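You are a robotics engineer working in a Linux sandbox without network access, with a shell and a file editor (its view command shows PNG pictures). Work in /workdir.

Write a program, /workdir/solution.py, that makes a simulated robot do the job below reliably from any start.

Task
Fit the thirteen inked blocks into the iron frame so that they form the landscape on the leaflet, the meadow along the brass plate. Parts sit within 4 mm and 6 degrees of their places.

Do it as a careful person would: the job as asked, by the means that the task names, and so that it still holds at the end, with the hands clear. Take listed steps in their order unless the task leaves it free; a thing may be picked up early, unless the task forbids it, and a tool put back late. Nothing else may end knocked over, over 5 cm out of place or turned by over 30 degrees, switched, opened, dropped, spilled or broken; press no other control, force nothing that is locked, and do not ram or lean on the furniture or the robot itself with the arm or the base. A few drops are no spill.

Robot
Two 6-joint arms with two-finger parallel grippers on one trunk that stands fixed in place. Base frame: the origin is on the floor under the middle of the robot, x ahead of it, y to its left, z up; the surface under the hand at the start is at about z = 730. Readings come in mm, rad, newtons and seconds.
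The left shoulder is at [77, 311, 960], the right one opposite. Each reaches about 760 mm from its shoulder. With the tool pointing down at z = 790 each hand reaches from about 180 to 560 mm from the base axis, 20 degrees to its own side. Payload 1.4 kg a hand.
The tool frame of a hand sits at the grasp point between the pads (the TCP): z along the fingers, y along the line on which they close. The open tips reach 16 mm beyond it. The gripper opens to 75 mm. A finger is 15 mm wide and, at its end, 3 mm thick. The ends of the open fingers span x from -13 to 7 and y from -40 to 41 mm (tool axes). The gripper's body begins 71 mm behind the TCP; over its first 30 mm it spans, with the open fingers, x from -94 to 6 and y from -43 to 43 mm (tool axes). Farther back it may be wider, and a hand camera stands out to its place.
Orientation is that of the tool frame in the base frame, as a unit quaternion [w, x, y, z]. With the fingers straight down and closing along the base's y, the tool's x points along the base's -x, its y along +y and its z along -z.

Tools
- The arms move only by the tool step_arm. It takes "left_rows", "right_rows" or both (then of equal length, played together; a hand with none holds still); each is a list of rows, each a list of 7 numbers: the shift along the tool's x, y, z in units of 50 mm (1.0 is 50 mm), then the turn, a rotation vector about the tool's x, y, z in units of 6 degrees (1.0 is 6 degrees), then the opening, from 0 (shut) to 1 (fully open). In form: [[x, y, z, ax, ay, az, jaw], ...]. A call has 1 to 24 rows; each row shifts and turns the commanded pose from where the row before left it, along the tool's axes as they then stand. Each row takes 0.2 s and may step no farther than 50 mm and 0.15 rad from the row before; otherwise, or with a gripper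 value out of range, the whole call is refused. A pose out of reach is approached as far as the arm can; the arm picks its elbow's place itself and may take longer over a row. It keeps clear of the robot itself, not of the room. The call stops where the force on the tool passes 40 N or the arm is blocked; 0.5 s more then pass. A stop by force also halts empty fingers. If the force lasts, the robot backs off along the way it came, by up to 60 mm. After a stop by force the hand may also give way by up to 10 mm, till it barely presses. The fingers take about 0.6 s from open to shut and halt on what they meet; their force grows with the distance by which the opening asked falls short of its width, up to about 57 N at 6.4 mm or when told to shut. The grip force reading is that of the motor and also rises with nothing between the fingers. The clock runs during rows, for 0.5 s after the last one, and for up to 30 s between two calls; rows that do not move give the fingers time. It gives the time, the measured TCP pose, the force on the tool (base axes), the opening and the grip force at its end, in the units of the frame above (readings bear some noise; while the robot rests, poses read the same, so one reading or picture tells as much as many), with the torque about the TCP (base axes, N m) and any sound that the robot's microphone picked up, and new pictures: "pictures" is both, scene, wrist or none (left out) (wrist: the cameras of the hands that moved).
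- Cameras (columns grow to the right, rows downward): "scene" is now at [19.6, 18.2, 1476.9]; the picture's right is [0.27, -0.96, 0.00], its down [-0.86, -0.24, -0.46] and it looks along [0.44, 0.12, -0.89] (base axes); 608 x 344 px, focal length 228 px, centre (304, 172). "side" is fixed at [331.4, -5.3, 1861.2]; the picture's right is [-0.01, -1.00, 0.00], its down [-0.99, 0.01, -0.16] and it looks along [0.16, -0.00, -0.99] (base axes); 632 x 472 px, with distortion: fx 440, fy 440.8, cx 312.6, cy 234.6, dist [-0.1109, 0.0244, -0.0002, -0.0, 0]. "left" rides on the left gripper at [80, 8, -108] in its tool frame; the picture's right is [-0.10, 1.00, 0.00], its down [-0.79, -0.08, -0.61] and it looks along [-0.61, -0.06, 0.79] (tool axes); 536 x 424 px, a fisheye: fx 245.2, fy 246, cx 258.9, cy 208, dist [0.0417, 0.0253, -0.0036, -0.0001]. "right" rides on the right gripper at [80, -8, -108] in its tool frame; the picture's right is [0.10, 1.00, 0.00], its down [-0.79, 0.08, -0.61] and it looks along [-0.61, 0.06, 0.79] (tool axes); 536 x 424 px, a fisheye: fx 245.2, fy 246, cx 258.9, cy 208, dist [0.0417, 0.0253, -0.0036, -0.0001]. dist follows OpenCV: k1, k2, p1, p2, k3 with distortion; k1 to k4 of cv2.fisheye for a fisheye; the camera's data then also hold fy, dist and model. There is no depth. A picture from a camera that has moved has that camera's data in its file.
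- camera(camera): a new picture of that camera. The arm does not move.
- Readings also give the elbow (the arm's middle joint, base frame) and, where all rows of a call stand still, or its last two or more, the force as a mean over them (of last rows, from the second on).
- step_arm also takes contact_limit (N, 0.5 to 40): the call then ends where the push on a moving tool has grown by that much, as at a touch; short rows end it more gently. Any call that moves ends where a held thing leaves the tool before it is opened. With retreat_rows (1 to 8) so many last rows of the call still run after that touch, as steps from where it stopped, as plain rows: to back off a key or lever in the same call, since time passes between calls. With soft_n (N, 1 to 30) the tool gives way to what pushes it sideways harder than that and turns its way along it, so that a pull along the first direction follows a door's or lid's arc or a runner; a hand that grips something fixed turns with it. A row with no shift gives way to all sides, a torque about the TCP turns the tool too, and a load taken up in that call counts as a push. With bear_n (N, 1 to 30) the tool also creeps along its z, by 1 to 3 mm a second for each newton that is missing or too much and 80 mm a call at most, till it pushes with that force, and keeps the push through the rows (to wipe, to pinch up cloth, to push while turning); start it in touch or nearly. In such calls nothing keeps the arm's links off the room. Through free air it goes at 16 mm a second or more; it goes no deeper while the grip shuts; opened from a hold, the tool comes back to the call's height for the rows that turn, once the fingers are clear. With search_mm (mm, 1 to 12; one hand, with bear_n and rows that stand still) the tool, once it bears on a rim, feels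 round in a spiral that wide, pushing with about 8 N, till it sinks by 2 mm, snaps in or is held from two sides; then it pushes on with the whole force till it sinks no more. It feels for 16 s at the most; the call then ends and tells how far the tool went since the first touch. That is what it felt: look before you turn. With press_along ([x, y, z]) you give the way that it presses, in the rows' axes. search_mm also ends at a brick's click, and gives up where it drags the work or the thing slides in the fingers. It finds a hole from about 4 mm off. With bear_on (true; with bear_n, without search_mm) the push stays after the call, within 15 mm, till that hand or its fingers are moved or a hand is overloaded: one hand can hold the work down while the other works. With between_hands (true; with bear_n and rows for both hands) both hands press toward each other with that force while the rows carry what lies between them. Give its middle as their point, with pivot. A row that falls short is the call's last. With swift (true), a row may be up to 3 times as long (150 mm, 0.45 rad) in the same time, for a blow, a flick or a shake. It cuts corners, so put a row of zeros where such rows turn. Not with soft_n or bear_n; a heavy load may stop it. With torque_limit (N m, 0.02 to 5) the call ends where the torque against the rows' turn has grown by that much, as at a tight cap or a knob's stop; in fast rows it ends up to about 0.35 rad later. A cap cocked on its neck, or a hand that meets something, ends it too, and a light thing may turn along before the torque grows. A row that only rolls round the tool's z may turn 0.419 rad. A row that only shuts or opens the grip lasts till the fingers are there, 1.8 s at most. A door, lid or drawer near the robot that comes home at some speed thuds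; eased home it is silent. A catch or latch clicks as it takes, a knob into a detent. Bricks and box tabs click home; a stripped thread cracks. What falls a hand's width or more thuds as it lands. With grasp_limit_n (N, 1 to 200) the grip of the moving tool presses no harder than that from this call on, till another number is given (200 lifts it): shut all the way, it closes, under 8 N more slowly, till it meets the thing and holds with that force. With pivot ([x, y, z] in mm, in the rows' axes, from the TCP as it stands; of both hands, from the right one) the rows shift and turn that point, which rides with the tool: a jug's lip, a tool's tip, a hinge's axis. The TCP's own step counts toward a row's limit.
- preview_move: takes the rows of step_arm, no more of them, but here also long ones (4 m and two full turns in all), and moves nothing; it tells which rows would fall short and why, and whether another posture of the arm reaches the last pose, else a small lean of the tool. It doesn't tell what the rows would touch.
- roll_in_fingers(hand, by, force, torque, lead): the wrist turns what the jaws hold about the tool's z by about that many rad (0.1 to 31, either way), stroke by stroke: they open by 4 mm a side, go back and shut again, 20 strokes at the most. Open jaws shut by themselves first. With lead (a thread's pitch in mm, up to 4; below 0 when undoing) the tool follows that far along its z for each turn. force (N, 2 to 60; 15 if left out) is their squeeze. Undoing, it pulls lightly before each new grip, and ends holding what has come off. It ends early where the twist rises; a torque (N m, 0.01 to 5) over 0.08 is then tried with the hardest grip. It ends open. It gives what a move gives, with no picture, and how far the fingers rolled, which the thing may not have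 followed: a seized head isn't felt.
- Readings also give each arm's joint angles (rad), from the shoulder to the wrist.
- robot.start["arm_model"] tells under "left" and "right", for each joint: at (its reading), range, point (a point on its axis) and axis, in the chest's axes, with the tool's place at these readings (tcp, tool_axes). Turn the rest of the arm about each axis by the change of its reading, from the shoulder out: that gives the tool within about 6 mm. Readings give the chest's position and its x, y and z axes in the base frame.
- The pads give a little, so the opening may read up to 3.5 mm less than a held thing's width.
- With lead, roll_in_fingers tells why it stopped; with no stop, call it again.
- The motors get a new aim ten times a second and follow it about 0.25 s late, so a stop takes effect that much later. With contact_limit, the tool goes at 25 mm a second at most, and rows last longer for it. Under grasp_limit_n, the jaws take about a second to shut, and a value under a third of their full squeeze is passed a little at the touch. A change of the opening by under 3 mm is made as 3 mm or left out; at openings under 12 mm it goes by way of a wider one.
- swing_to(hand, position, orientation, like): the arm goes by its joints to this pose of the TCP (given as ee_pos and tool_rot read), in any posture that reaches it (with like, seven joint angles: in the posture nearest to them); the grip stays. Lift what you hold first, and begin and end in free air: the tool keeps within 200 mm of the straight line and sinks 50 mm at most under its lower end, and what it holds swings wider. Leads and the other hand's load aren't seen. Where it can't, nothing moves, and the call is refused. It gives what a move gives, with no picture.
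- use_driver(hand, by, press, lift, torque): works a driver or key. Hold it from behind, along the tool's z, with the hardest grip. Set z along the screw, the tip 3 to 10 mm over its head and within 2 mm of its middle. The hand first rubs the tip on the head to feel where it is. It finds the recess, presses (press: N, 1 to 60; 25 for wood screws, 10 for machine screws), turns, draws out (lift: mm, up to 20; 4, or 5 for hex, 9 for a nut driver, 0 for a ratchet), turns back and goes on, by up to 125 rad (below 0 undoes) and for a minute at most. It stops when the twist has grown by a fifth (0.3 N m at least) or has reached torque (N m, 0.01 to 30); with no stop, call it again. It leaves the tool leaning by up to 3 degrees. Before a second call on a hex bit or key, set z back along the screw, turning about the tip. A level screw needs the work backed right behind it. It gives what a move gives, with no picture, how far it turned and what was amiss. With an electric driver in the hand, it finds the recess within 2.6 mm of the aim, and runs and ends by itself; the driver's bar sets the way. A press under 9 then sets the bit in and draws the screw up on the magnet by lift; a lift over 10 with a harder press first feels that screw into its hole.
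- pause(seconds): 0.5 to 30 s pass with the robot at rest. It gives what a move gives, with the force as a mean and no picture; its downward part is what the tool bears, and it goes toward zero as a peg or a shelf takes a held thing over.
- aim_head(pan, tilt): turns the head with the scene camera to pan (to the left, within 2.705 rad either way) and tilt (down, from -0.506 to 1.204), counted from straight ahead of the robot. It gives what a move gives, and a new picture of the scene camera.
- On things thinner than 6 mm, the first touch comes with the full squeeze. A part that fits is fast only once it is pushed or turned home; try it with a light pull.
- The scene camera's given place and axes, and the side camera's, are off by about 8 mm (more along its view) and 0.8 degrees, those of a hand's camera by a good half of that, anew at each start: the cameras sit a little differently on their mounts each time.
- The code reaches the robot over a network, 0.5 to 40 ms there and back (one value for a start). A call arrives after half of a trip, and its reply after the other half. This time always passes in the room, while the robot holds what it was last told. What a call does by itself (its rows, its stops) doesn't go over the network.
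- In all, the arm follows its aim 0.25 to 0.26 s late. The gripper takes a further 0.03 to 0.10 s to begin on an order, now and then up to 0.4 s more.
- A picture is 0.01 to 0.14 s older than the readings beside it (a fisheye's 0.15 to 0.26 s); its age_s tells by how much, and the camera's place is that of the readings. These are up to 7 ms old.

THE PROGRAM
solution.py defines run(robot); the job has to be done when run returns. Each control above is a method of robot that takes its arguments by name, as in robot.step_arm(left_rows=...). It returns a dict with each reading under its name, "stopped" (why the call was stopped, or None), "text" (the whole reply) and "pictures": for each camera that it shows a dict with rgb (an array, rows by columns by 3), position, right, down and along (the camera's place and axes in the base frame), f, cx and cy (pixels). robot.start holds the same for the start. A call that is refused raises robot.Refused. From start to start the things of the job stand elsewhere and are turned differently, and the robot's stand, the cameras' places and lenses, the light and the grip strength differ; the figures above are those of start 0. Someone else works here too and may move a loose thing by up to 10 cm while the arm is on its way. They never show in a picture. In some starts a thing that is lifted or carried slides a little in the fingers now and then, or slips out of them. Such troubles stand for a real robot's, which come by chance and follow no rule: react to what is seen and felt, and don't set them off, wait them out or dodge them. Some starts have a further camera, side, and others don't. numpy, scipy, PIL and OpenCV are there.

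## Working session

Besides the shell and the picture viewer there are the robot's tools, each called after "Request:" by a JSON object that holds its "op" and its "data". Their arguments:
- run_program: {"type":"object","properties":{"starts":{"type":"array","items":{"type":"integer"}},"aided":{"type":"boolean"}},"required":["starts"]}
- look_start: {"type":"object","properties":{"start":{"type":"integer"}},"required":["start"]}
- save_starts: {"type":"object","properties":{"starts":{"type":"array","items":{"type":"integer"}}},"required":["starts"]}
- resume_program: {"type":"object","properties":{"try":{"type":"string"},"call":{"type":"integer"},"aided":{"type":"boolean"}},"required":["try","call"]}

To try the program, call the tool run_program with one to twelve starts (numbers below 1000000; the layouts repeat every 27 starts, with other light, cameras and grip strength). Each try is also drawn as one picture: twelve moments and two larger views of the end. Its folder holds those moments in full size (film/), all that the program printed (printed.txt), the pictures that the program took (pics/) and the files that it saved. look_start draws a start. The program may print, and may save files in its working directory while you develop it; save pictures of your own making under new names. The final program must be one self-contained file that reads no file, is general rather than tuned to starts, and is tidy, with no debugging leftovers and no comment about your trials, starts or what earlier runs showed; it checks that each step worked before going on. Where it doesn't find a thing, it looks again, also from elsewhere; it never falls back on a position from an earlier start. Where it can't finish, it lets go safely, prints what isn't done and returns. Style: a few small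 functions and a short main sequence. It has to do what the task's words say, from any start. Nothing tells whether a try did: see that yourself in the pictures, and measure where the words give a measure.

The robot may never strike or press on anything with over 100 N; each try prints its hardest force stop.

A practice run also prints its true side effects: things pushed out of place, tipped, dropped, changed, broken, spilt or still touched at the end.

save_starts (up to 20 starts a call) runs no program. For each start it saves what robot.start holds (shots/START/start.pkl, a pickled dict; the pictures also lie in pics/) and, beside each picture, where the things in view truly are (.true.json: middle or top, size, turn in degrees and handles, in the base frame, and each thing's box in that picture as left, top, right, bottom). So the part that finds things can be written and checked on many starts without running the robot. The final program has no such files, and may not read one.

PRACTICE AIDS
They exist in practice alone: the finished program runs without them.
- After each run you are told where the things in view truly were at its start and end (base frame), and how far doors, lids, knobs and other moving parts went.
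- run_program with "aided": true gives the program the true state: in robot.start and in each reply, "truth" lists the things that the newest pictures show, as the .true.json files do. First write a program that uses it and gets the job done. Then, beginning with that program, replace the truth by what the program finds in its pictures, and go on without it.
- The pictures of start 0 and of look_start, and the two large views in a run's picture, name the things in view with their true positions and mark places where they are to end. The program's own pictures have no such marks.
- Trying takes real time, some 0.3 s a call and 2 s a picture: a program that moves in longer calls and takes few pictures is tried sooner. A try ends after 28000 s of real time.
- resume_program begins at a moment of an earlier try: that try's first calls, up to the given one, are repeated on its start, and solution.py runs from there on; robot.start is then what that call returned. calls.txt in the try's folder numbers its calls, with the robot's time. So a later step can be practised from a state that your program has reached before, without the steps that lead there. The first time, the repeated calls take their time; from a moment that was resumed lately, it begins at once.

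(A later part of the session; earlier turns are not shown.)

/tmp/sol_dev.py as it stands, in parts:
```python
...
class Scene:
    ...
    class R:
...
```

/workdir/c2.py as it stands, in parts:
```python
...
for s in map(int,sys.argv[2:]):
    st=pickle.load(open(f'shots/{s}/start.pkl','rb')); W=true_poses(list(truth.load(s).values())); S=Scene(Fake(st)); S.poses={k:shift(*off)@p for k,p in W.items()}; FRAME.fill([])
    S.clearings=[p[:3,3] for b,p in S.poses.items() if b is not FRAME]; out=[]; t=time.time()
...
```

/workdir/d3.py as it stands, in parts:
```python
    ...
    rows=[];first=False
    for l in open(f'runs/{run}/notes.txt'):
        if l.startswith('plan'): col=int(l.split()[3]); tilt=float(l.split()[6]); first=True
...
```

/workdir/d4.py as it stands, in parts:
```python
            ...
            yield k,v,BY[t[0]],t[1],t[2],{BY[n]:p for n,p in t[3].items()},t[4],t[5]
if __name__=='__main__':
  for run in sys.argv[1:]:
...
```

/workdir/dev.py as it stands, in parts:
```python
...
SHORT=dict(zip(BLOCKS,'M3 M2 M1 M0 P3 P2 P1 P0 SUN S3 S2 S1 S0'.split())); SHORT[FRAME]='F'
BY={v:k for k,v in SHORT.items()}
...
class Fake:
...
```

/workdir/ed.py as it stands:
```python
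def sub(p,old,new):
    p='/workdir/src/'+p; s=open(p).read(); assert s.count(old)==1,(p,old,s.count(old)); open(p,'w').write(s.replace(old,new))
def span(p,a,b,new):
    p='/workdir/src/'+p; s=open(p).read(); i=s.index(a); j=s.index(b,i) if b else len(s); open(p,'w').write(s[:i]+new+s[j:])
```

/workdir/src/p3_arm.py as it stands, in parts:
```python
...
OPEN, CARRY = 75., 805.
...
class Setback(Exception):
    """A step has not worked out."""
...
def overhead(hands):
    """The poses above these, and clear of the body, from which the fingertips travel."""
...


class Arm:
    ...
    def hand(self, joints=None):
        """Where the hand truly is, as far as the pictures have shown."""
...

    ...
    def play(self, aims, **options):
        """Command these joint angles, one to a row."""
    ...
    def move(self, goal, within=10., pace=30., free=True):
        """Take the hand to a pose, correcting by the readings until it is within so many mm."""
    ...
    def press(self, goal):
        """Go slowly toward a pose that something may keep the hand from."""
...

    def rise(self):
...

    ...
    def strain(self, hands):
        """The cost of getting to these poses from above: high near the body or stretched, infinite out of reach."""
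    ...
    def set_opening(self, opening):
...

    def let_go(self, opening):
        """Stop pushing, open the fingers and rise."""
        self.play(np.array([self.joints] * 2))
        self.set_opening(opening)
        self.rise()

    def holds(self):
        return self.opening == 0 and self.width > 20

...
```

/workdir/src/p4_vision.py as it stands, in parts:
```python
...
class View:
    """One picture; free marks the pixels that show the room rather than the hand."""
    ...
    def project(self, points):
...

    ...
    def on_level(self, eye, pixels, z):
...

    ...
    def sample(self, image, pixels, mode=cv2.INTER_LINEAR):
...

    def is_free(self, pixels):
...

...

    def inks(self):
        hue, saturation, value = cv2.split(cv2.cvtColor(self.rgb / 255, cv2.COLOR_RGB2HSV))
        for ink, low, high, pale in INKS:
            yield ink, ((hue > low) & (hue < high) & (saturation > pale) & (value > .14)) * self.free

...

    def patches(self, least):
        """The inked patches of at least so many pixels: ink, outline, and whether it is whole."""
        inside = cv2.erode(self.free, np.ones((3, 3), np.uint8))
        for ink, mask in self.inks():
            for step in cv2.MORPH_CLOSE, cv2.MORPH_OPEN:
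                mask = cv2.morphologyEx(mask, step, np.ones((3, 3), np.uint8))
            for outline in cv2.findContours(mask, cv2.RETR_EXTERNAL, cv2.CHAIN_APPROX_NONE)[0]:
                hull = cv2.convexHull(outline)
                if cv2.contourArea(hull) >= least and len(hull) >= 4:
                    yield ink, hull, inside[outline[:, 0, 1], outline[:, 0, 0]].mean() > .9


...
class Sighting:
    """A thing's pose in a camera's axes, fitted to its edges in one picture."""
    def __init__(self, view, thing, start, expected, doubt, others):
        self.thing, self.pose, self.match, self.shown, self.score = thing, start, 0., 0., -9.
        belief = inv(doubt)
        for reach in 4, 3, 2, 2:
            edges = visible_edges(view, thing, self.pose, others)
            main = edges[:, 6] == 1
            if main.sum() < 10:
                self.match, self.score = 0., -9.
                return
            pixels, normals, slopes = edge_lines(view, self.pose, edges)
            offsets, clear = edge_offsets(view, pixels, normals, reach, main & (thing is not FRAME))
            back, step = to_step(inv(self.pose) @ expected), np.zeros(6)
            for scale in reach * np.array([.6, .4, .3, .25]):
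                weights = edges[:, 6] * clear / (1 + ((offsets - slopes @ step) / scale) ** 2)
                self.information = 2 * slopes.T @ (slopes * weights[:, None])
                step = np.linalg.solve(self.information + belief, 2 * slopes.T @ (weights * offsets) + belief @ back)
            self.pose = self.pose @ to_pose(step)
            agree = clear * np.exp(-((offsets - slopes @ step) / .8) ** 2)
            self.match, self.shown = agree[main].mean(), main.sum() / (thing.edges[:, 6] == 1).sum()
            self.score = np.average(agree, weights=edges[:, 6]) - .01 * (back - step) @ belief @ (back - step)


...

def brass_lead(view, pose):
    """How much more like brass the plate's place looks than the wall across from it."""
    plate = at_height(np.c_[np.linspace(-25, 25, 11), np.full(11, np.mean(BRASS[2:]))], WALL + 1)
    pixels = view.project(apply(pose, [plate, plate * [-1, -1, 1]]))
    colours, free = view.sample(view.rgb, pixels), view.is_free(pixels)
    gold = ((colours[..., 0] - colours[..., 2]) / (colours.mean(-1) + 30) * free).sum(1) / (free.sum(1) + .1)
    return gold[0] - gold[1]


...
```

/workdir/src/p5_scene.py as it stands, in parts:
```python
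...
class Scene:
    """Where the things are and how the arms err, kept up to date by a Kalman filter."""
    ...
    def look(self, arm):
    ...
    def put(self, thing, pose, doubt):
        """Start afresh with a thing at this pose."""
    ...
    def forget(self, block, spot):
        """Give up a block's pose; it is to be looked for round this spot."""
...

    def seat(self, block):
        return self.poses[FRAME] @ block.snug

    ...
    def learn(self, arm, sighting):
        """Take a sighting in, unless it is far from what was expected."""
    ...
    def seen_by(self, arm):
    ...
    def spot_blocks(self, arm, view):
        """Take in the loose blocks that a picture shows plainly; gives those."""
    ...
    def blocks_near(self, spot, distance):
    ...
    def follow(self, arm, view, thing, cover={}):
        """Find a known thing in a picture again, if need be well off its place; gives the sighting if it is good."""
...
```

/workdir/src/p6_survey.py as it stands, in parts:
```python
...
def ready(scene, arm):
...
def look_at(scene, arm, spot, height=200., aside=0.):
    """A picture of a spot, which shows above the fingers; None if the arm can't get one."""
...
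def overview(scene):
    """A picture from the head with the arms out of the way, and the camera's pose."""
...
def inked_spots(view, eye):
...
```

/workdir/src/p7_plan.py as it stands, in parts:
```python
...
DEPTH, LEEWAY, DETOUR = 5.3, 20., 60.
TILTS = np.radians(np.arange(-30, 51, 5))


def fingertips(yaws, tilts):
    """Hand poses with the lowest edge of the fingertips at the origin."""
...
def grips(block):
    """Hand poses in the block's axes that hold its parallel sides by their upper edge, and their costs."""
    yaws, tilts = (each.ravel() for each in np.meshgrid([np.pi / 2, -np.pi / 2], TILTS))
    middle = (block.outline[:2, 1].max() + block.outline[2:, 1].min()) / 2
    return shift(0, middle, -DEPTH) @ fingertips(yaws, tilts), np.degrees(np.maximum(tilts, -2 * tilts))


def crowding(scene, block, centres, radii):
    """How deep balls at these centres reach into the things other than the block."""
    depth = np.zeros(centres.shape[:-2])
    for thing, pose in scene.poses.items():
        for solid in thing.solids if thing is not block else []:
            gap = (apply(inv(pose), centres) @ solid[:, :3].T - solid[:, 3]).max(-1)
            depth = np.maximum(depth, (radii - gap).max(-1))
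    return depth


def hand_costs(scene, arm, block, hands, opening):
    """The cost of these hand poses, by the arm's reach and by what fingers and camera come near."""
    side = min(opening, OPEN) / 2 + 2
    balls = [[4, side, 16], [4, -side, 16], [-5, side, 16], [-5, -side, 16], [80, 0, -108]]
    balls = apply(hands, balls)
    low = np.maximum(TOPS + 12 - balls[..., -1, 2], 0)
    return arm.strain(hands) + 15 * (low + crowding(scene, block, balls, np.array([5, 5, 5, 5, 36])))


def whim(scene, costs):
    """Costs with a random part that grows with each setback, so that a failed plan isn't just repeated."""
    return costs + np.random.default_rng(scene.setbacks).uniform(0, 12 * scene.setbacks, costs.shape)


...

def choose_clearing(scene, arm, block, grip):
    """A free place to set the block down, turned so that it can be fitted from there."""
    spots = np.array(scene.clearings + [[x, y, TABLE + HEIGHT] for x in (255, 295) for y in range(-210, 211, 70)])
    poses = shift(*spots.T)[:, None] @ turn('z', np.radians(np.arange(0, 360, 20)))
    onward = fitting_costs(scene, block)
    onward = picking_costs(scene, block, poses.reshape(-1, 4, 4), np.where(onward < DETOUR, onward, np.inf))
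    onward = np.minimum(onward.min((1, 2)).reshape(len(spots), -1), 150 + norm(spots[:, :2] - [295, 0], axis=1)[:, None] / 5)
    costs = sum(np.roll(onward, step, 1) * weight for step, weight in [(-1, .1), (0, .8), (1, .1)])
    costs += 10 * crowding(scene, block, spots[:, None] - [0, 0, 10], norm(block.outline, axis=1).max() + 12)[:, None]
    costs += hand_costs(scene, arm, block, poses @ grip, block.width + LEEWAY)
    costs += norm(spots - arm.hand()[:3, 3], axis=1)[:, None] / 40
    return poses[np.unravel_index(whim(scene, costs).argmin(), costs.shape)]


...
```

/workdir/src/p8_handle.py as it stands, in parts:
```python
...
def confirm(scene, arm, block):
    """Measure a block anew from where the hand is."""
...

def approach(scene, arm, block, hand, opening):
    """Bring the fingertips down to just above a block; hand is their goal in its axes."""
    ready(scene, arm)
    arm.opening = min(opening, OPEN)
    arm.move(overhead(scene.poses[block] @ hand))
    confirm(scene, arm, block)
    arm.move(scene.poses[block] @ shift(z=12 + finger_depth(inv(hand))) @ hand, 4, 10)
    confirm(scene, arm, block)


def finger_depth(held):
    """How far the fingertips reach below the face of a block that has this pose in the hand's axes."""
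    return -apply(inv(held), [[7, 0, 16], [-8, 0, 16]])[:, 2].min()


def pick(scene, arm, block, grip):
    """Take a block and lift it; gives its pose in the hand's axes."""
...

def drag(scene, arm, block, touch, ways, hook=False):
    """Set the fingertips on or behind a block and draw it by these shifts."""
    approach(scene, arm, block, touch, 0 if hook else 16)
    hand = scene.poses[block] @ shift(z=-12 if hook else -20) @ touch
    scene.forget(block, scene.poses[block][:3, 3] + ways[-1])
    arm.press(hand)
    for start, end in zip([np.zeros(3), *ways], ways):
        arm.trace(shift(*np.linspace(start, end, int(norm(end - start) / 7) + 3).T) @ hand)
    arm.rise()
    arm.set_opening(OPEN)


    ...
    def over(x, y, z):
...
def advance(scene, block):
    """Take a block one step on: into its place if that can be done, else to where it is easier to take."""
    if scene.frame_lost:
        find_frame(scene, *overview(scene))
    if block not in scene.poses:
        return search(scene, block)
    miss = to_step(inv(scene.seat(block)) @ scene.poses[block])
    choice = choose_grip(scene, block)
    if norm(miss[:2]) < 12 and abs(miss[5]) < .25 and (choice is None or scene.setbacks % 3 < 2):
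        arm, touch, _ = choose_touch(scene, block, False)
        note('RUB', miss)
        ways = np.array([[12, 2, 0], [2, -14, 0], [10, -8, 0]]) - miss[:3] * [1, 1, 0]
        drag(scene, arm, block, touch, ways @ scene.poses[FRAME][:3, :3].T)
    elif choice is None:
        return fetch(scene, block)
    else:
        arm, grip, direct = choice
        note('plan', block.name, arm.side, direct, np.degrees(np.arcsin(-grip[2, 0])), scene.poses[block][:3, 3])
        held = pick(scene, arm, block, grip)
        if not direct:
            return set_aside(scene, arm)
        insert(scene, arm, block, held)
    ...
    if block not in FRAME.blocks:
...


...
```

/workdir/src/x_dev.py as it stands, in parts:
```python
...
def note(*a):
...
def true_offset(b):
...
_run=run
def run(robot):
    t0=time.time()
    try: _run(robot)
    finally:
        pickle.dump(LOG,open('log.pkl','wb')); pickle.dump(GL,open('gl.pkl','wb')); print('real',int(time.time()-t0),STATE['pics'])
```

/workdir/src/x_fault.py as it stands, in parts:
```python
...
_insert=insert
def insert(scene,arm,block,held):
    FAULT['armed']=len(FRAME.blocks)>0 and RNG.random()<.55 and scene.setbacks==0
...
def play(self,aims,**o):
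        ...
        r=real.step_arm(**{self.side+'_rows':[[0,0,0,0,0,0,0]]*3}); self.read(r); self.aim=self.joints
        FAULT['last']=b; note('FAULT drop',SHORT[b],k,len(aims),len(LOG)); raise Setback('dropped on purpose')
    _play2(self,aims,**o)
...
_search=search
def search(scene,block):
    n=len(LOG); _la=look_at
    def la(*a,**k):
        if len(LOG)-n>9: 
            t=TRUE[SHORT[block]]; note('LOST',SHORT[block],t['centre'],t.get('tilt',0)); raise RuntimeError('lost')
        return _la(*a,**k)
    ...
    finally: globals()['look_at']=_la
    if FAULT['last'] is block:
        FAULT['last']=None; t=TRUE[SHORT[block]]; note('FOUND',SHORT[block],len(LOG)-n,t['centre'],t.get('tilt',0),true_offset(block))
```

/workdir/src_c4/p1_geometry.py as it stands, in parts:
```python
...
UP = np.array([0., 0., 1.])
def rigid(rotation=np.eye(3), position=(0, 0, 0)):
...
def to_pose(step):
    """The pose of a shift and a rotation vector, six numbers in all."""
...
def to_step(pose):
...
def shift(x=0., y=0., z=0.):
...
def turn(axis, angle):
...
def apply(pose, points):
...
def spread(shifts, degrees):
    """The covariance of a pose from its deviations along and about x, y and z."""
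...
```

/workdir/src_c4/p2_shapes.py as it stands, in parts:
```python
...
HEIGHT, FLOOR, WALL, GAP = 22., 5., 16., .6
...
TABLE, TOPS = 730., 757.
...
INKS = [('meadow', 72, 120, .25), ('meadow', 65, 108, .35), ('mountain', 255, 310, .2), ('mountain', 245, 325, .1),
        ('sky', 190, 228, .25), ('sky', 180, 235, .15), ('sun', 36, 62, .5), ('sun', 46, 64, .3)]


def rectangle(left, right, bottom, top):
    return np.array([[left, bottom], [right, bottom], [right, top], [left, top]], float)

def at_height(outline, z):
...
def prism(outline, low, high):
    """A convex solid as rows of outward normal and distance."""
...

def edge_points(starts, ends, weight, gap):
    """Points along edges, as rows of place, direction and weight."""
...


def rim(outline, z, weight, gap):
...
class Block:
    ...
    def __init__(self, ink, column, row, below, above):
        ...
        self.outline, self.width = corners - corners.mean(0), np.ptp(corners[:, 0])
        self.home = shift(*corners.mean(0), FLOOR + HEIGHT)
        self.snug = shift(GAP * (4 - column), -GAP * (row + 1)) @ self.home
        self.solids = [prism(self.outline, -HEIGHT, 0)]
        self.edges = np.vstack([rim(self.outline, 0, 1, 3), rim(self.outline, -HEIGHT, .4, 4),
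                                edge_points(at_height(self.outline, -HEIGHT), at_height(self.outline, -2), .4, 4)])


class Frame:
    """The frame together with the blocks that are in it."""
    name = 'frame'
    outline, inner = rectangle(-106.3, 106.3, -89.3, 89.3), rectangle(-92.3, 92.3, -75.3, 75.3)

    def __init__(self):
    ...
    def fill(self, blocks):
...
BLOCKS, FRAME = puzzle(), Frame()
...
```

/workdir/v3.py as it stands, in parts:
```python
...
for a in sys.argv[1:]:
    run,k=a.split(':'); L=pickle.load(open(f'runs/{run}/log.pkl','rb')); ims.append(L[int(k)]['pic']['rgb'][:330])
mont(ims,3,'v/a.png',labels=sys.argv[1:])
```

```bash
cd /workdir && python - <<'E'
from ed import *
sub('p2_shapes.py','''('sun', 46, 64, .3)]
''','''('sun', 46, 64, .3)]
WOOD = 22, 50, .33
# The corners of a block's four sides, its inked face and its back, anticlockwise from outside.
FACES = np.array([[i, i + 4, (i + 1) % 4 + 4, (i + 1) % 4] for i in range(4)] + [[0, 1, 2, 3], [7, 6, 5, 4]])
''')
sub('p2_shapes.py','''        self.solids = [prism(self.outline, -HEIGHT, 0)]
''','''        self.solids = [prism(self.outline, -HEIGHT, 0)]
        self.corners = np.vstack([at_height(self.outline, 0), at_height(self.outline, -HEIGHT)])
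''')
sub('p2_shapes.py','''at_height(self.outline, -2), .4, 4)])
''','''at_height(self.outline, -2), .4, 4)])

    def resting(self, down):
        """Its pose with this direction of its own pointing down, over the origin and touching that level."""
        pose = rigid(Rotation.align_vectors([-UP], [down])[0].as_matrix())
        corners = apply(pose, self.corners)
        return shift(*-corners[:, :2].mean(0), -corners[:, 2].min()) @ pose
''')
span('p4_vision.py','    def inks(self):','    def patches','''    def tinted(self, low, high, pale):
        hue, saturation, value = cv2.split(cv2.cvtColor(self.rgb / 255, cv2.COLOR_RGB2HSV))
        return ((hue > low) & (hue < high) & (saturation > pale) & (value > .14)) * self.free

    def inked(self, block):
        return np.max([self.tinted(*tint) for ink, *tint in INKS if ink == block.ink], 0)

    def shows_ink(self, block, pose):
        """Whether the face of a block in this pose has its ink, as far as it is in sight."""
        pixels = self.project(apply(pose, rim(block.outline * .7, 0, 1, 3)[:, :3]))
        return np.mean(self.sample(self.inked(block), pixels, cv2.INTER_NEAREST) | ~self.is_free(pixels)) > .25

''')
sub('p4_vision.py','''        for ink, mask in self.inks():
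            for step''','''        for ink, *tint in INKS:
            mask = self.tinted(*tint)
            for step''')
sub('p4_vision.py','''            main = edges[:, 6] == 1
''','''            faced = thing is FRAME or self.pose[:3, 2] @ self.pose[:3, 3] < -.3 * norm(self.pose[:3, 3])
            main = edges[:, 6] >= faced
''')
sub('p4_vision.py','main & (thing is not FRAME))','main & faced & (thing is not FRAME))')
sub('p4_vision.py','''def brass_lead''','''def clues(view, block, blur):
    """An image of the edges' directions (as doubled angles), of wood and of the block's ink."""
    slopes = cv2.Sobel(view.rgb, -1, 1, 0) + 1j * cv2.Sobel(view.rgb, -1, 0, 1)
    edges = -(slopes ** 2).sum(-1) / (view.rgb.mean(-1) + 20) * view.free
    edges /= np.abs(edges) + 30
    image = np.dstack([edges.real * blur, edges.imag * blur, view.tinted(*WOOD), view.inked(block)])
    return cv2.GaussianBlur(image.astype(np.float32), (0, 0), blur)


def likeness(view, image, block, poses):
    """How well the edges and colours of a block in each of these poses agree with the clues."""
    corners = view.project(apply(poses, block.corners)).astype(np.float32)[:, FACES]
    sides = np.roll(corners, -1, 2) - corners
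    along = sides @ np.complex64([1, 1j])
    areas = np.maximum(np.imag(np.conj(along) * np.roll(along, 1, 2)).sum(2), 0)
    lengths = np.abs(along) * (areas[..., None] > 400)
    found = sum(view.sample(image, corners + part * sides) for part in (.2, .5, .8)) / 3
    edges = np.real((found[..., 0] - 1j * found[..., 1]) * along ** 2) / (np.abs(along) ** 2 + 1)
    colours = view.sample(image, .6 * corners + .4 * corners.mean(2, keepdims=True)).mean(2)[:, range(6), [2, 2, 2, 2, 3, 2]]
    return (edges * lengths).sum((1, 2)) / (lengths.sum((1, 2)) + 1) + (colours * areas).sum(1) / (areas.sum(1) + 1)


def hunt(view, eye, block, others):
    """The best sighting of a block that may lie anyhow, by a random search among the wood-coloured parts of a picture."""
    random, image, count = np.random.default_rng(0), clues(view, block, 3), 30000
    pixels = np.dstack(np.indices(view.free.shape)[::-1]).reshape(-1, 2)
    rays = view.rays(pixels) @ eye[:3, :3].T
    odds = (cv2.blur(norm(image[..., :2], axis=-1), (25, 25)) * image[..., 2:].max(-1) ** 4).ravel() * (rays[:, 2] < -.6)
    rests, poses = np.array([block.resting(down) for down in block.solids[0][:, :3]]), []
    for _ in range(4):
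        rest = rests[random.integers(6, size=count)]
        middles = apply(rest, [block.corners.mean(0)])
        levels = random.choice([TABLE, TABLE + 8, TABLE + 13, TOPS + 8], (count, 1))
        spots = view.on_level(eye, pixels[random.choice(len(odds), count, p=odds / odds.sum())], levels + middles[..., 2])
        turns = to_pose(random.normal(size=(count, 6)) * [0, 0, 0, .15, .15, 0]) @ turn('z', random.uniform(0, 2 * np.pi, count))
        drawn = inv(eye) @ shift(*spots.T) @ turns @ shift(z=-middles[:, 0, 2]) @ rest
        poses += list(drawn[np.argsort(-likeness(view, image, block, drawn))[:150]])
    for blur in 3, 3, 2, 2, 2, 1.4, 1.4:
        steps = random.normal(size=(600, 25, 6)) * [1, 1, 1, .05, .05, .05] * np.linspace(0, blur, 25)[:, None]
        drawn = np.array(poses)[:, None] @ to_pose(steps)
        merit = likeness(view, clues(view, block, blur), block, drawn.reshape(-1, 4, 4)).reshape(600, 25)
        poses = drawn[range(600), merit.argmax(1)]
    poses = poses[np.argsort(-merit.max(1))]
    poses = poses[clearance(others, apply(poses, [block.corners.mean(0)])[:, 0]) > 5]
    sightings = [Sighting(view, block, pose, pose, spread(6, 8), others) for pose in poses[:40]]
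    image = clues(view, block, 1.4)
    return sorted(sightings, key=lambda s: -s.score - likeness(view, image, block, s.pose[None])[0])


def brass_lead''')
sub('p2_shapes.py','''def edge_points''','''def clearance(things, points):
    """How far these points lie outside the things, given with their poses."""
    gaps = [(apply(inv(pose), points) @ solid[:, :3].T - solid[:, 3]).max(-1)
            for thing, pose in things.items() for solid in thing.solids]
    return np.min([np.full(points.shape[:-1], np.inf), *gaps], 0)


def edge_points''')
span('p7_plan.py','    depth = np.zeros(centres','def hand_costs','''    others = {thing: pose for thing, pose in scene.poses.items() if thing is not block}
    return np.maximum(radii - clearance(others, centres), 0).max(-1)


''')
E
./build.sh; cat > d11.py <<'E'
from dev import *
np.set_printoptions(precision=0,suppress=True,linewidth=220)
def load(run,k):
    e=pickle.load(open(f'runs/{run}/log.pkl','rb'))[k]; s=int(run.split('start')[1])%27
    st=pickle.load(open(f'shots/{s}/start.pkl','rb')); sc=Scene(Fake(st)); a={a.side:a for a in sc.arms}[e['side']]; a.joints=e['joints']; a.errors=e['errors']
    v=View(e['pic']); v.free=np.unpackbits(e['free'])[:v.free.size].reshape(v.free.shape); eye=a.eye()[0]
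    return e,v,eye
if __name__=='__main__':
  ims=[]
  for s in sys.argv[1:]:
    run='018_start'+s; line=[l for l in open(f'runs/{run}/notes.txt') if 'FAULT drop' in l][-1].split(); b=BY[line[2]]; k0=int(line[-1])
    lost=[l for l in open(f'runs/{run}/notes.txt') if 'LOST' in l][0]; print(s,lost.strip()); c=np.array(eval(lost[lost.index('['):lost.index(']')+1]))
    for k in range(k0,k0+6):
        e,v,eye=load(run,k); FRAME.fill([x for x in BLOCKS if SHORT[x] not in e['poses'] and x is not b])
        O={BY[n]:inv(eye)@p for n,p in e['poses'].items()}; t=time.time(); R=hunt(v,eye,b,O); im=clues(v,b,1.4)
        u=v.project(apply(inv(eye),[c]))
        o=''
        for g in R[:1]+[g for g in R if norm(to_step(inv(R[0].pose)@g.pose)*[1,1,1,40,40,40])>12][:1]:
            P=eye@g.pose; o+=' | off %s tilt %3d score %.2f match %.2f like %.2f shown %.1f'%(apply(P,[b.corners.mean(0)])[0]-c,np.degrees(np.arccos(P[2,2])),g.score,g.match,likeness(v,im,b,g.pose[None])[0],g.shown)
        print(k,u[0],int(v.is_free(u[None])[0,0]),'%.0fs'%(time.time()-t),o,flush=True)
E
(python d11.py 58 60 63 > /tmp/a.txt 2>&1 & python d11.py 69 75 77 > /tmp/b.txt 2>&1; wait); cat /tmp/a.txt /tmp/b.txt
```

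```text
58 LOST M1 [279.0, 45.0, 756.0] 90
53 [185.  -3.] 0 2s  | off [ -70. -218.    0.] tilt 125 score 0.61 match 0.59 like 1.64 shown 1.5 | off [ -81. -232.  -14.] tilt 124 score 0.58 match 0.54 like 1.65 shown 1.5
54 [269. -24.] 0 2s  | off [ 129. -121.  -22.] tilt  24 score 0.91 match 0.92 like 1.36 shown 0.2 | off [ 61. 145.  -0.] tilt 121 score 0.70 match 0.66 like 1.49 shown 1.3
55 [162.  -6.] 0 2s  | off [ -25. -192.    6.] tilt 134 score 0.87 match 0.75 like 1.38 shown 1.4 | off [ -33. -239.  -22.] tilt 130 score 0.68 match 0.64 like 1.42 shown 1.5
56 [255. -42.] 0 2s  | off [ 133. -119.  -28.] tilt  22 score 0.95 match 0.95 like 1.82 shown 0.3 | off [132. -85. -22.] tilt  19 score 0.65 match 0.65 like 1.55 shown 0.2
57 [451.  72.] 1 1s  | off [-13.   1.  -5.] tilt  88 score 0.89 match 0.85 like 2.03 shown 1.3 | off [-12.  -2.   0.] tilt 135 score 0.68 match 0.65 like 1.92 shown 1.3
58 [422. 178.] 1 2s  | off [-13.  -2.  -5.] tilt  88 score 0.88 match 0.87 like 2.00 shown 1.2 | off [-10.  -6.   2.] tilt 129 score 0.72 match 0.70 like 1.94 shown 1.4
60 LOST M1 [483.0, -103.0, 760.0] 90
47 [182. 149.] 1 2s  | off [-7. -4.  2.] tilt  90 score 0.92 match 0.90 like 1.79 shown 1.5 | off [-71. -24. -26.] tilt  16 score 0.99 match 1.00 like 1.71 shown 0.3
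48 [174. 104.] 1 2s  | off [-6. -4.  2.] tilt  90 score 0.92 match 0.90 like 1.78 shown 1.5 | off [ 12.  -6. -12.] tilt  63 score 0.88 match 0.81 like 1.80 shown 1.4
49 [142. 126.] 1 2s  | off [-7. -4.  2.] tilt  90 score 0.94 match 0.92 like 1.78 shown 1.5 | off [-69. -11. -23.] tilt   5 score 0.92 match 0.94 like 1.79 shown 0.3
50 [144.  64.] 1 2s  | off [-7. -3.  3.] tilt  90 score 0.88 match 0.83 like 1.67 shown 1.5 | off [ 12. -10. -11.] tilt  62 score 0.75 match 0.70 like 1.69 shown 1.4
51 [529. 131.] 0 2s  | off [  21. -334.   35.] tilt  98 score 0.89 match 0.79 like 1.48 shown 1.4 | off [  16. -334.   34.] tilt  98 score 0.83 match 0.70 like 1.41 shown 1.6
52 [447. 248.] 1 2s  | off [ -65. -298.  -41.] tilt   5 score 0.66 match 0.71 like 1.71 shown 0.3 | off [ -91. -344.  -11.] tilt  88 score 0.63 match 0.53 like 1.35 shown 1.4
63 LOST P1 [325.0, 71.0, 741.0] 180
88 [146.  89.] 1 2s  | off [-5.  3.  3.] tilt 178 score 0.88 match 0.91 like 1.97 shown 1.4 | off [-12.  16.  15.] tilt  94 score 0.75 match 0.64 like 1.55 shown 1.2
89 [179.  21.] 1 2s  | off [-4.  5.  7.] tilt 177 score 0.78 match 0.79 like 1.57 shown 0.9 | off [103. 296. -10.] tilt 165 score 0.48 match 0.51 like 1.72 shown 0.7
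90 [127.  20.] 1 2s  | off [  41. -106.   53.] tilt  99 score 0.84 match 0.75 like 1.53 shown 1.6 | off [  40. -114.   45.] tilt  98 score 0.84 match 0.76 like 1.52 shown 1.6
91 [208. -44.] 0 1s  | off [143.   4.  -9.] tilt   9 score 0.55 match 0.54 like 1.62 shown 0.5 | off [134. -46.  -6.] tilt  15 score 0.90 match 0.92 like 1.25 shown 0.3
92 [148.  48.] 1 2s  | off [-6.  1.  2.] tilt 176 score 0.85 match 0.84 like 1.97 shown 1.4 | off [-11.  -5.  -8.] tilt 153 score 0.58 match 0.58 like 2.01 shown 0.8
93 [204.  -7.] 0 1s  | off [148.   4.  -7.] tilt  12 score 0.66 match 0.66 like 1.51 shown 0.4 | off [  39. -154.   10.] tilt  88 score 0.81 match 0.76 like 1.32 shown 1.2
69 LOST M2 [440.0, -108.0, 761.0] 90
34 [182.  85.] 1 2s  | off [-5.  2. -7.] tilt  89 score 0.91 match 0.90 like 1.69 shown 1.7 | off [-4. -0. -8.] tilt  96 score 0.77 match 0.70 like 1.72 shown 1.7
35 [215.  52.] 1 2s  | off [-7.  6. -6.] tilt  86 score 0.90 match 0.85 like 1.88 shown 1.7 | off [-7.  3. -8.] tilt  86 score 0.89 match 0.84 like 1.89 shown 1.4
36 [88. 37.] 1 2s  | off [-284.  278.    5.] tilt 103 score 0.80 match 0.74 like 1.57 shown 0.9 | off [-13.   3.  -7.] tilt  89 score 0.87 match 0.86 like 1.48 shown 0.9
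37 [168. -56.] 0 1s  | off [-235.  136.   19.] tilt 170 score 0.77 match 0.71 like 1.58 shown 1.3 | off [-295.  148.   -1.] tilt  89 score 0.80 match 0.70 like 1.52 shown 1.5
38 [223. 270.] 1 1s  | off [-255.  127.  -18.] tilt  63 score 0.80 match 0.79 like 1.63 shown 1.3 | off [-255.  113.  -18.] tilt  63 score 0.80 match 0.80 like 1.60 shown 1.3
39 [137. 238.] 1 2s  | off [-132.  -69.  -11.] tilt  37 score 0.85 match 0.74 like 1.61 shown 1.1 | off [-134.  -70.  -12.] tilt  37 score 0.82 match 0.69 like 1.61 shown 1.2
75 LOST M0 [352.0, -1.0, 751.0] 90
58 [125. 142.] 1 2s  | off [-6. -1. -3.] tilt  89 score 0.89 match 0.85 like 1.87 shown 1.4 | off [-7.  1. -6.] tilt  88 score 0.82 match 0.78 like 1.89 shown 1.5
59 [122.  57.] 1 2s  | off [-4.  1. -3.] tilt  89 score 0.89 match 0.89 like 1.96 shown 1.5 | off [-4.  4. -1.] tilt  90 score 0.83 match 0.83 like 1.94 shown 1.7
60 [ 86. 143.] 1 2s  | off [-5.  1. -4.] tilt  89 score 0.84 match 0.83 like 1.85 shown 1.4 | off [-6.  3. -4.] tilt  93 score 0.77 match 0.77 like 1.81 shown 1.7
61 [79. 37.] 1 2s  | off [-3.  2. -7.] tilt  91 score 0.85 match 0.84 like 1.96 shown 1.6 | off [-3.  2. -7.] tilt  89 score 0.84 match 0.80 like 1.96 shown 1.5
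62 [145. 101.] 1 2s  | off [-7. -1. -4.] tilt  89 score 0.85 match 0.82 like 1.84 shown 1.4 | off [-7.  1. -3.] tilt  87 score 0.76 match 0.68 like 1.78 shown 1.5
63 [168.  37.] 1 2s  | off [-4.  0. -2.] tilt  90 score 0.85 match 0.83 like 1.96 shown 1.5 | off [-7. -4. -6.] tilt 100 score 0.74 match 0.66 like 1.98 shown 1.5
77 LOST M0 [293.0, -37.0, 741.0] 180
70 [266.   6.] 1 2s  | off [-170.  203.    4.] tilt 152 score 0.74 match 0.65 like 1.75 shown 1.2 | off [-174.  223.   -1.] tilt 152 score 0.75 match 0.67 like 1.71 shown 1.2
71 [328.  37.] 1 1s  | off [-11.  -2.   2.] tilt 177 score 0.92 match 0.93 like 2.01 shown 1.3 | off [-161.  109.   30.] tilt 137 score 0.89 match 0.80 like 1.94 shown 1.4
72 [259.  -1.] 0 1s  | off [-170.  218.    1.] tilt 148 score 0.76 match 0.69 like 1.75 shown 1.2 | off [-169.  188.    3.] tilt 149 score 0.75 match 0.67 like 1.76 shown 1.2
73 [329.  32.] 1 2s  | off [-12.  -2.  -2.] tilt 169 score 0.95 match 0.94 like 1.98 shown 1.2 | off [-195.  128.   -3.] tilt 136 score 0.93 match 0.88 like 1.89 shown 1.4
74 [-33. 108.] 0 2s  | off [-99. 519.  28.] tilt 124 score 0.87 match 0.75 like 1.40 shown 1.4 | off [-115.  530.   13.] tilt 124 score 0.86 match 0.72 like 1.42 shown 1.4
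75 [-38. -73.] 0 1s  | off [-174.  592.    7.] tilt  90 score 0.54 match 0.58 like 1.53 shown 1.5 | off [-152.  534.   16.] tilt  90 score 0.56 match 0.64 like 1.40 shown 1.5
```

```bash
cd /workdir && python - <<'E'
from ed import *
span('p4_vision.py','def hunt','def brass_lead','''def strew(view, eye, block, random, count=30000):
    """Random poses of a block resting on one of its faces where a picture shows edges and its colours."""
    image, pixels = clues(view, block, 3), np.dstack(np.indices(view.free.shape)[::-1]).reshape(-1, 2)
    odds = cv2.blur(norm(image[..., :2], axis=-1), (25, 25)) * image[..., 2:].max(-1) ** 4 + 1e-6
    odds = odds.ravel() * (view.rays(pixels) @ eye[2, :3] < -.6)
    rests = np.array([block.resting(down) for down in block.solids[0][:, :3]])[random.integers(6, size=count)]
    heights = apply(rests, [block.corners.mean(0)])[..., 2]
    levels = random.choice([TABLE, TABLE + 8, TABLE + 13, TOPS + 8], (count, 1)) + heights
    spots = view.on_level(eye, random.choice(pixels, count, p=odds / odds.sum()), levels)
    turns = to_pose(random.normal(size=(count, 6)) * [0, 0, 0, .15, .15, 0]) @ turn('z', random.uniform(0, 2 * np.pi, count))
    poses = inv(eye) @ shift(*spots.T) @ turns @ shift(z=-heights[:, 0]) @ rests
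    return poses[np.argsort(-likeness(view, image, block, poses))[:150]]


def hunt(view, eye, block, others):
    """The best sighting of a block that may lie anyhow and among others, if there is a good one."""
    def merit(sighting):
        flat = ((eye @ sighting.pose)[2, :3] @ block.solids[0][:, :3].T).min() < -.985
        return sighting.score + likeness(view, image, block, sighting.pose[None])[0] / 2 + .1 * flat

    def possible(poses):
        corners = apply(poses, block.corners)
        core = .6 * corners + .4 * corners.mean(-2, keepdims=True)
        return (apply(eye, corners)[..., 2].min(-1) > TABLE - 16) & (clearance(others, core).min(-1) > -1)

    random = np.random.default_rng(0)
    poses = np.vstack([strew(view, eye, block, random) for _ in range(6)])
    for blur in 3, 3, 2, 2, 2, 1.4, 1.4:
        steps = random.normal(size=(len(poses), 25, 6)) * [1, 1, 1, .05, .05, .05] * np.linspace(0, blur, 25)[:, None]
        image, drawn = clues(view, block, blur), poses[:, None] @ to_pose(steps)
        likes = likeness(view, image, block, drawn.reshape(-1, 4, 4)).reshape(-1, 25)
        poses = drawn[range(len(poses)), likes.argmax(1)]
    poses = poses[np.argsort(-likes.max(1))]
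    sightings = [Sighting(view, block, pose, pose, spread(6, 8), others) for pose in poses[possible(poses)][:60]]
    return max((s for s in sightings if s.shown > .7 and merit(s) > 1.7 and possible(s.pose)), key=merit, default=None)


''')
span('p6_survey.py','def search',None,'''def check_anyhow(scene, arm, view, block):
    """Note a block that lies tumbled or among others, if a picture from another side bears it out."""
    eye = arm.eye()[0]
    first = hunt(view, eye, block, scene.seen_by(arm))
    if first:
        scene.put(block, eye @ first.pose, spread(15, 10))
        scene.learn(arm, first)
        view = next(filter(None, (look_at(scene, arm, scene.poses[block][:3, 3], aside=aside) for aside in (-.6, 1.2, 0))), None)
        second = view and scene.follow(arm, view, block)
        note('anyhow', scene.poses[block][:3, 3], np.degrees(np.arccos(scene.poses[block][2, 2])), first.score, second and second.score)
        if not second or second.score < .75 or second.shown < .6:
            del scene.poses[block]


def search(scene, block):
    """Look for a block where it last was, in its place, wherever ink shows, then all over the table."""
    def spots():
        yield from [hint, seat]
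        yield from (spot for spot in inked_spots(*overview(scene)) if not scene.blocks_near(spot, 30))
        yield from sorted((np.array([x, y, TOPS]) for y in np.linspace(-450, 450, 7) for x in (260, 400, 540, 680)),
                          key=lambda spot: norm(spot - hint))

    seat = scene.seat(block)[:3, 3]
    hint = scene.hints.get(block, seat)
    for spot in spots():
        for aside in 0, .6:
            for arm in sorted(scene.arms, key=lambda arm: -arm.sign * spot[1] - 500 * (not arm.parked)):
                view = look_at(scene, arm, spot, 220, aside)
                if view:
                    scene.spot_blocks(arm, view)
                    for check in [check_seat, check_anyhow] if norm(spot - seat) < 30 else [check_anyhow]:
                        if not scene.knows(block):
                            check(scene, arm, view, block)
                    break
            if scene.knows(block):
                return
    raise Setback(f'the {block.name} is nowhere to be seen')
''')
sub('p5_scene.py','''    def seat(self''','''    def knows(self, block):
        return block in self.poses or block in FRAME.blocks

    def seat(self''')
sub('p3_arm.py','self.width > 20','self.width > 15')
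sub('p7_plan.py','''def crowding''','''def righting_grips(block, pose):
    """Grips and their costs for a block that lies on its ink or stands on a side."""
    held, costs = grips(block)
    if pose[2, 2] < -UPRIGHT:
        return shift(z=-HEIGHT) @ turn('y', np.pi) @ held, np.where(held[:, 2, 2] > -SLANTED, 0, costs + 2 * DETOUR)
    up, sides = pose[2, :3] * [1, 1, 0] / norm(pose[2, :2]), block.solids[0][:4]
    top = up / (sides[:, :3] @ up / sides[:, 3]).max()
    return rigid(np.c_[UP, np.cross(up, UP), up], top - 7 * up - HEIGHT / 2 * UP) @ shift(y=-block.waist) @ held, costs


def rights(grip):
    return grip[2, 2] > -.4


def span(block, grip):
    """The block's width between the fingers."""
    return np.abs(grip[:3, 1]) @ [block.width, 0, HEIGHT]


def landing(block, grip):
    """How a block is set down from a grip: ink up, or else so that it falls a quarter turn nearer to that."""
    way, sides = grip[:3, 2], block.solids[0][:4, :3]
    if not rights(grip):
        return block.resting(-UP)
    if way[2] < .4:
        return block.resting(.53 * way - .85 * UP)
    return block.resting(sides[(sides @ way).argmax()] + .14 * UP if way[2] < SLANTED else UP)


def crowding''')
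sub('p7_plan.py','''    middle = (block.outline[:2, 1].max() + block.outline[2:, 1].min()) / 2
    return shift(0, middle, -DEPTH)''','''    return shift(0, block.waist, -DEPTH)''')
sub('p2_shapes.py','''        self.home = shift(*corners.mean(0), FLOOR + HEIGHT)
        self.snug = shift(GAP * (4 - column), -GAP * (row + 1)) @ self.home
''','''        self.waist = (self.outline[:2, 1].max() + self.outline[2:, 1].min()) / 2
        self.snug = shift(GAP * (4 - column), -GAP * (row + 1)) @ shift(*corners.mean(0), FLOOR + HEIGHT)
''')
sub('p7_plan.py','''TILTS = np.radians(np.arange(-30, 51, 5))
''','''TILTS = np.radians(np.arange(-30, 51, 5))
# Cosines: of the lean up to which a block counts as lying, and of the tilt from which a grip can turn it over.
UPRIGHT, SLANTED = .6, .73
''')
span('p7_plan.py','def hand_costs','def whim','''def hand_costs(scene, arm, block, hands, opening):
    """The cost of these hand poses, by the arm's reach and by what fingers, housing and camera come near."""
    side = min(opening, OPEN) / 2 + 2
    balls = apply(hands, [[4, side, 16], [4, -side, 16], [-5, side, 16], [-5, -side, 16],
                          [-85, 35, -80], [-85, -35, -80], [80, 0, -108]])
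    low = np.maximum(TOPS + [-5, -5, 12] - balls[..., 4:, 2], 0).max(-1)
    return arm.strain(hands) + 15 * (low + crowding(scene, block, balls, np.array([5, 5, 5, 5, 18, 18, 36])))


''')
sub('p7_plan.py','TOPS + [-5, -5, 12] -','TOPS + np.array([-5, -5, 12]) -')
sub('p7_plan.py','''def choose_clearing''','''def choose_righting(scene, block):
    """The arm and grip for a block that isn't ink up."""
    held, costs = righting_grips(block, scene.poses[block])
    table = costs + [hand_costs(scene, arm, block, scene.poses[block] @ held, span(block, held[0]) + LEEWAY) for arm in scene.arms]
    i, j = np.unravel_index(whim(scene, table).argmin(), table.shape)
    return scene.arms[i], held[j]


def choose_clearing''')
sub('p7_plan.py','''    costs += hand_costs(scene, arm, block, poses @ grip, block.width + LEEWAY)
''','''    poses = poses @ shift(z=-HEIGHT) @ landing(block, grip)
    costs += hand_costs(scene, arm, block, poses @ grip, span(block, grip) + LEEWAY)
''')
span('p8_handle.py','def approach','def drag','''def above(pose, grip):
    """The hand's pose for travelling over this place, higher for a block that is turned over."""
    return shift(z=55 * rights(grip)) @ overhead(pose @ grip)


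def approach(scene, arm, block, hand, opening):
    """Bring the fingertips down to just above a block; hand is their goal in its axes."""
    ready(scene, arm)
    arm.opening = min(opening, OPEN)
    arm.move(above(scene.poses[block], hand))
    confirm(scene, arm, block)
    arm.move(shift(z=17) @ scene.poses[block] @ hand, 4, 10)
    confirm(scene, arm, block)


def pick(scene, arm, block, grip):
    """Take a block and lift it; gives its pose in the hand's axes."""
    width = span(block, grip)
    approach(scene, arm, block, grip, width + LEEWAY)
    for _ in range(4):
        arm.move(scene.poses[block] @ grip, (3, 3, 1.2), 8)
        confirm(scene, arm, block)
        miss = (scene.poses[block] @ grip - arm.hand()) @ [0, 0, 16, 1]
        note('down', miss[:3])
        if abs(miss[2]) < 1.6 and norm(miss) < 6:
            break
    if abs(miss[2]) > 3.5:
        raise Setback(f'the fingers do not get round the {block.name}')
    pose, arm.load = scene.poses[block], (block, grip)
    held = inv(arm.hand()) @ pose
    scene.forget(block, pose[:3, 3])
    arm.set_opening(0)
    note('picked', arm.width - width)
    if abs(arm.width + 1 - width) > 2.5:
        arm.let_go(width + LEEWAY)
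        raise Setback(f'the fingers missed the {block.name}')
    arm.rise()
    if rights(grip):
        arm.move(above(pose, grip))
    return held


def set_aside(scene, arm):
    """Put the held block down on a free place, looking at that place first."""
    block, grip = arm.load
    for _ in range(3):
        pose = choose_clearing(scene, arm, block, grip)
        note('aside', pose[:3, 3], np.degrees(np.arccos(pose[2, 2])), np.degrees(np.arccos(-(pose @ grip)[2, 2])))
        arm.move(above(pose, grip))
        scene.spot_blocks(arm, scene.look(arm))
        scene.forget(block, pose[:3, 3])
        if not scene.blocks_near(pose[:3, 3], 65):
            break
    arm.move(shift(z=14) @ pose @ grip, pace=15)
    arm.press(shift(z=-4) @ pose @ grip)
    arm.let_go(span(block, grip) + LEEWAY, back=30 * rights(grip))


''')
sub('p8_handle.py','''def insert(''','''def finger_depth(held):
    """How far the fingertips reach below the face of a block that has this pose in the hand's axes."""
    return -apply(inv(held), [[7, 0, 16], [-8, 0, 16]])[:, 2].min()


def insert(''')
sub('p3_arm.py','''    def let_go(self, opening):
        """Stop pushing, open the fingers and rise."""
        self.play(np.array([self.joints] * 2))
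        self.set_opening(opening)
''','''    def let_go(self, opening, back=0.):
        """Stop pushing, open the fingers, draw them back so far, and rise."""
        self.play(np.array([self.joints] * 2))
        self.set_opening(opening)
        if back:
            self.press(shift(z=5) @ self.hand() @ shift(z=-back))
            self.move(shift(z=50) @ self.hand())
''')
sub('p8_handle.py','''    miss = to_step(inv(scene.seat(block))''','''    if scene.poses[block][2, 2] < UPRIGHT:
        arm, grip = choose_righting(scene, block)
        note('RIGHT', block.name, arm.side, scene.poses[block][:3, 3], np.degrees(np.arccos(scene.poses[block][2, 2])), np.degrees(np.arccos(-(scene.poses[block] @ grip)[2, 2])))
        pick(scene, arm, block, grip)
        return set_aside(scene, arm)
    miss = to_step(inv(scene.seat(block))''')
sub('x_fault.py','''            t=TRUE[SHORT[block]]; note('LOST',SHORT[block],t['centre'],t.get('tilt',0)); raise RuntimeError('lost')''','''            t=TRUE[SHORT[block]]; note('LOST',SHORT[block],t['centre'],t.get('tilt',0)); raise KeyboardInterrupt''')
sub('x_fault.py','len(LOG)-n>9','len(LOG)-n>24')
sub('x_fault.py','''    if FAULT['last'] is block:
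        FAULT['last']=None; t=TRUE[SHORT[block]]; note('FOUND',SHORT[block],len(LOG)-n,t['centre'],t.get('tilt',0),true_offset(block))''','''    if FAULT['last'] is block:
        t=TRUE[SHORT[block]]; note('FOUND',SHORT[block],len(LOG),len(LOG)-n,t['centre'],t.get('tilt',0))''')
sub('x_dev.py','''    try: _run(robot)
''','''    try: _run(robot)
    except KeyboardInterrupt: print('ABORTED')
''')
E
cat > d11b.py <<'E'
from d11 import *
import solution; solution.note=print
for s in sys.argv[1:]:
    run='018_start'+s; line=[l for l in open(f'runs/{run}/notes.txt') if 'FAULT drop' in l][-1].split(); b=BY[line[2]]; k0=int(line[-1])
    lost=[l for l in open(f'runs/{run}/notes.txt') if 'LOST' in l][0]; print(s,lost.strip()); c=np.array(eval(lost[lost.index('['):lost.index(']')+1])); done=0
    for k in range(k0,k0+10):
        e,v,eye=load(run,k); FRAME.fill([x for x in BLOCKS if SHORT[x] not in e['poses'] and x is not b])
        O={BY[n]:inv(eye)@p for n,p in e['poses'].items()}; g=hunt(v,eye,b,O); u=v.project(apply(inv(eye),[c]))
        if not g: print('  none',int(v.is_free(u[None])[0,0]),end=''); continue
        P=eye@g.pose; off=apply(P,[b.corners.mean(0)])[0]-c
        print('  ok' if norm(off)<20 else '  FALSE %s'%off,'%d %.2f'%(np.degrees(np.arccos(P[2,2])),g.score),end='')
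        if norm(off)<20 and not done:
            done=1; S=Scene(Fake(pickle.load(open(f'shots/{int(s)%27}/start.pkl','rb')))); S.poses={BY[n]:p for n,p in e['poses'].items()}; S.poses[b]=P
            arm,grip=choose_righting(S,b); Q=choose_clearing(S,arm,b,grip)
            print('\n   plan',arm.side,'lean',np.degrees(np.arccos(-(P@grip)[2,2])).round(),'tip',apply(P@grip,[[0,0,16]])[0],'span',span(b,grip),'->',Q[:3,3],'block tilt',np.degrees(np.arccos(Q[2,2])).round(),'lean',np.degrees(np.arccos(-(Q@grip)[2,2])).round(),'tip',apply(Q@grip,[[0,0,16]])[0],'cost',hand_costs(S,arm,b,(Q@grip)[None],42))
    print()
E
./build.sh; (python d11b.py 58 60 63 > /tmp/a.txt 2>&1 & python d11b.py 69 75 77 > /tmp/b.txt 2>&1; wait); cat /tmp/a.txt /tmp/b.txt
```

```text
58 LOST M1 [279.0, 45.0, 756.0] 90
  none 0  none 0  none 0  none 0  ok 88 0.88
   plan left lean 1.0 tip [266.  45. 760.] span 21.99999999999949 -> [250. 207. 760.] block tilt 32.0 lean 58.0 tip [262. 214. 756.] cost [0.]
  ok 88 0.88  FALSE [ 414. -190.   -4.] 38 0.92  FALSE [ 390. -143.   24.] 124 0.88  none 0  none 0
60 LOST M1 [483.0, -103.0, 760.0] 90
  ok 90 0.92
   plan right lean 0.0 tip [ 476. -107.  773.] span 21.999999999998852 -> [ 250. -137.  760.] block tilt 32.0 lean 58.0 tip [ 263. -144.  756.] cost [0.]
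  ok 90 0.92  ok 90 0.94  ok 90 0.88  none 0  none 1  ok 90 0.89  ok 90 0.90  none 0  none 1
63 LOST P1 [325.0, 71.0, 741.0] 180
  ok 178 0.88
   plan left lean 45.0 tip [317.  78. 755.] span 49.399999999927644 -> [289. 131. 751.] block tilt 98.0 lean 48.0 tip [299. 150. 758.] cost [0.]
  none 1  none 1  none 0  ok 176 0.85  none 0  FALSE [  36. -133.   35.] 91 0.89  FALSE [  37. -126.   58.] 86 0.86  ok 177 0.91  none 0
69 LOST M2 [440.0, -108.0, 761.0] 90
  ok 89 0.91
   plan right lean 0.0 tip [ 435. -106.  762.] span 21.999999999996206 -> [253. -64. 760.] block tilt 32.0 lean 58.0 tip [257. -76. 755.] cost [0.]
  ok 86 0.92  none 1  none 0  none 1  none 1  none 0  none 1  none 0  FALSE [-134. -137.    4.] 1 0.79
75 LOST M0 [352.0, -1.0, 751.0] 90
  ok 89 0.89
   plan left lean 0.0 tip [346.  -2. 757.] span 21.99999999998621 -> [292. 135. 760.] block tilt 32.0 lean 58.0 tip [299. 146. 755.] cost [0.]
  ok 89 0.89  ok 89 0.86  ok 90 0.86  ok 89 0.85  ok 90 0.84  ok 99 0.84  ok 92 0.88  ok 90 0.89  ok 89 0.91
77 LOST M0 [293.0, -37.0, 741.0] 180
  none 1  ok 177 0.92
   plan left lean 2.0 tip [285. -39. 749.] span 41.39999999994293 -> [255. 140. 730.] block tilt 180.0 lean 0.0 tip [256. 137. 747.] cost [0.]
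  none 0  ok 175 0.83  none 0  none 0  none 1  ok 178 0.89  ok 178 0.80  none 1
```

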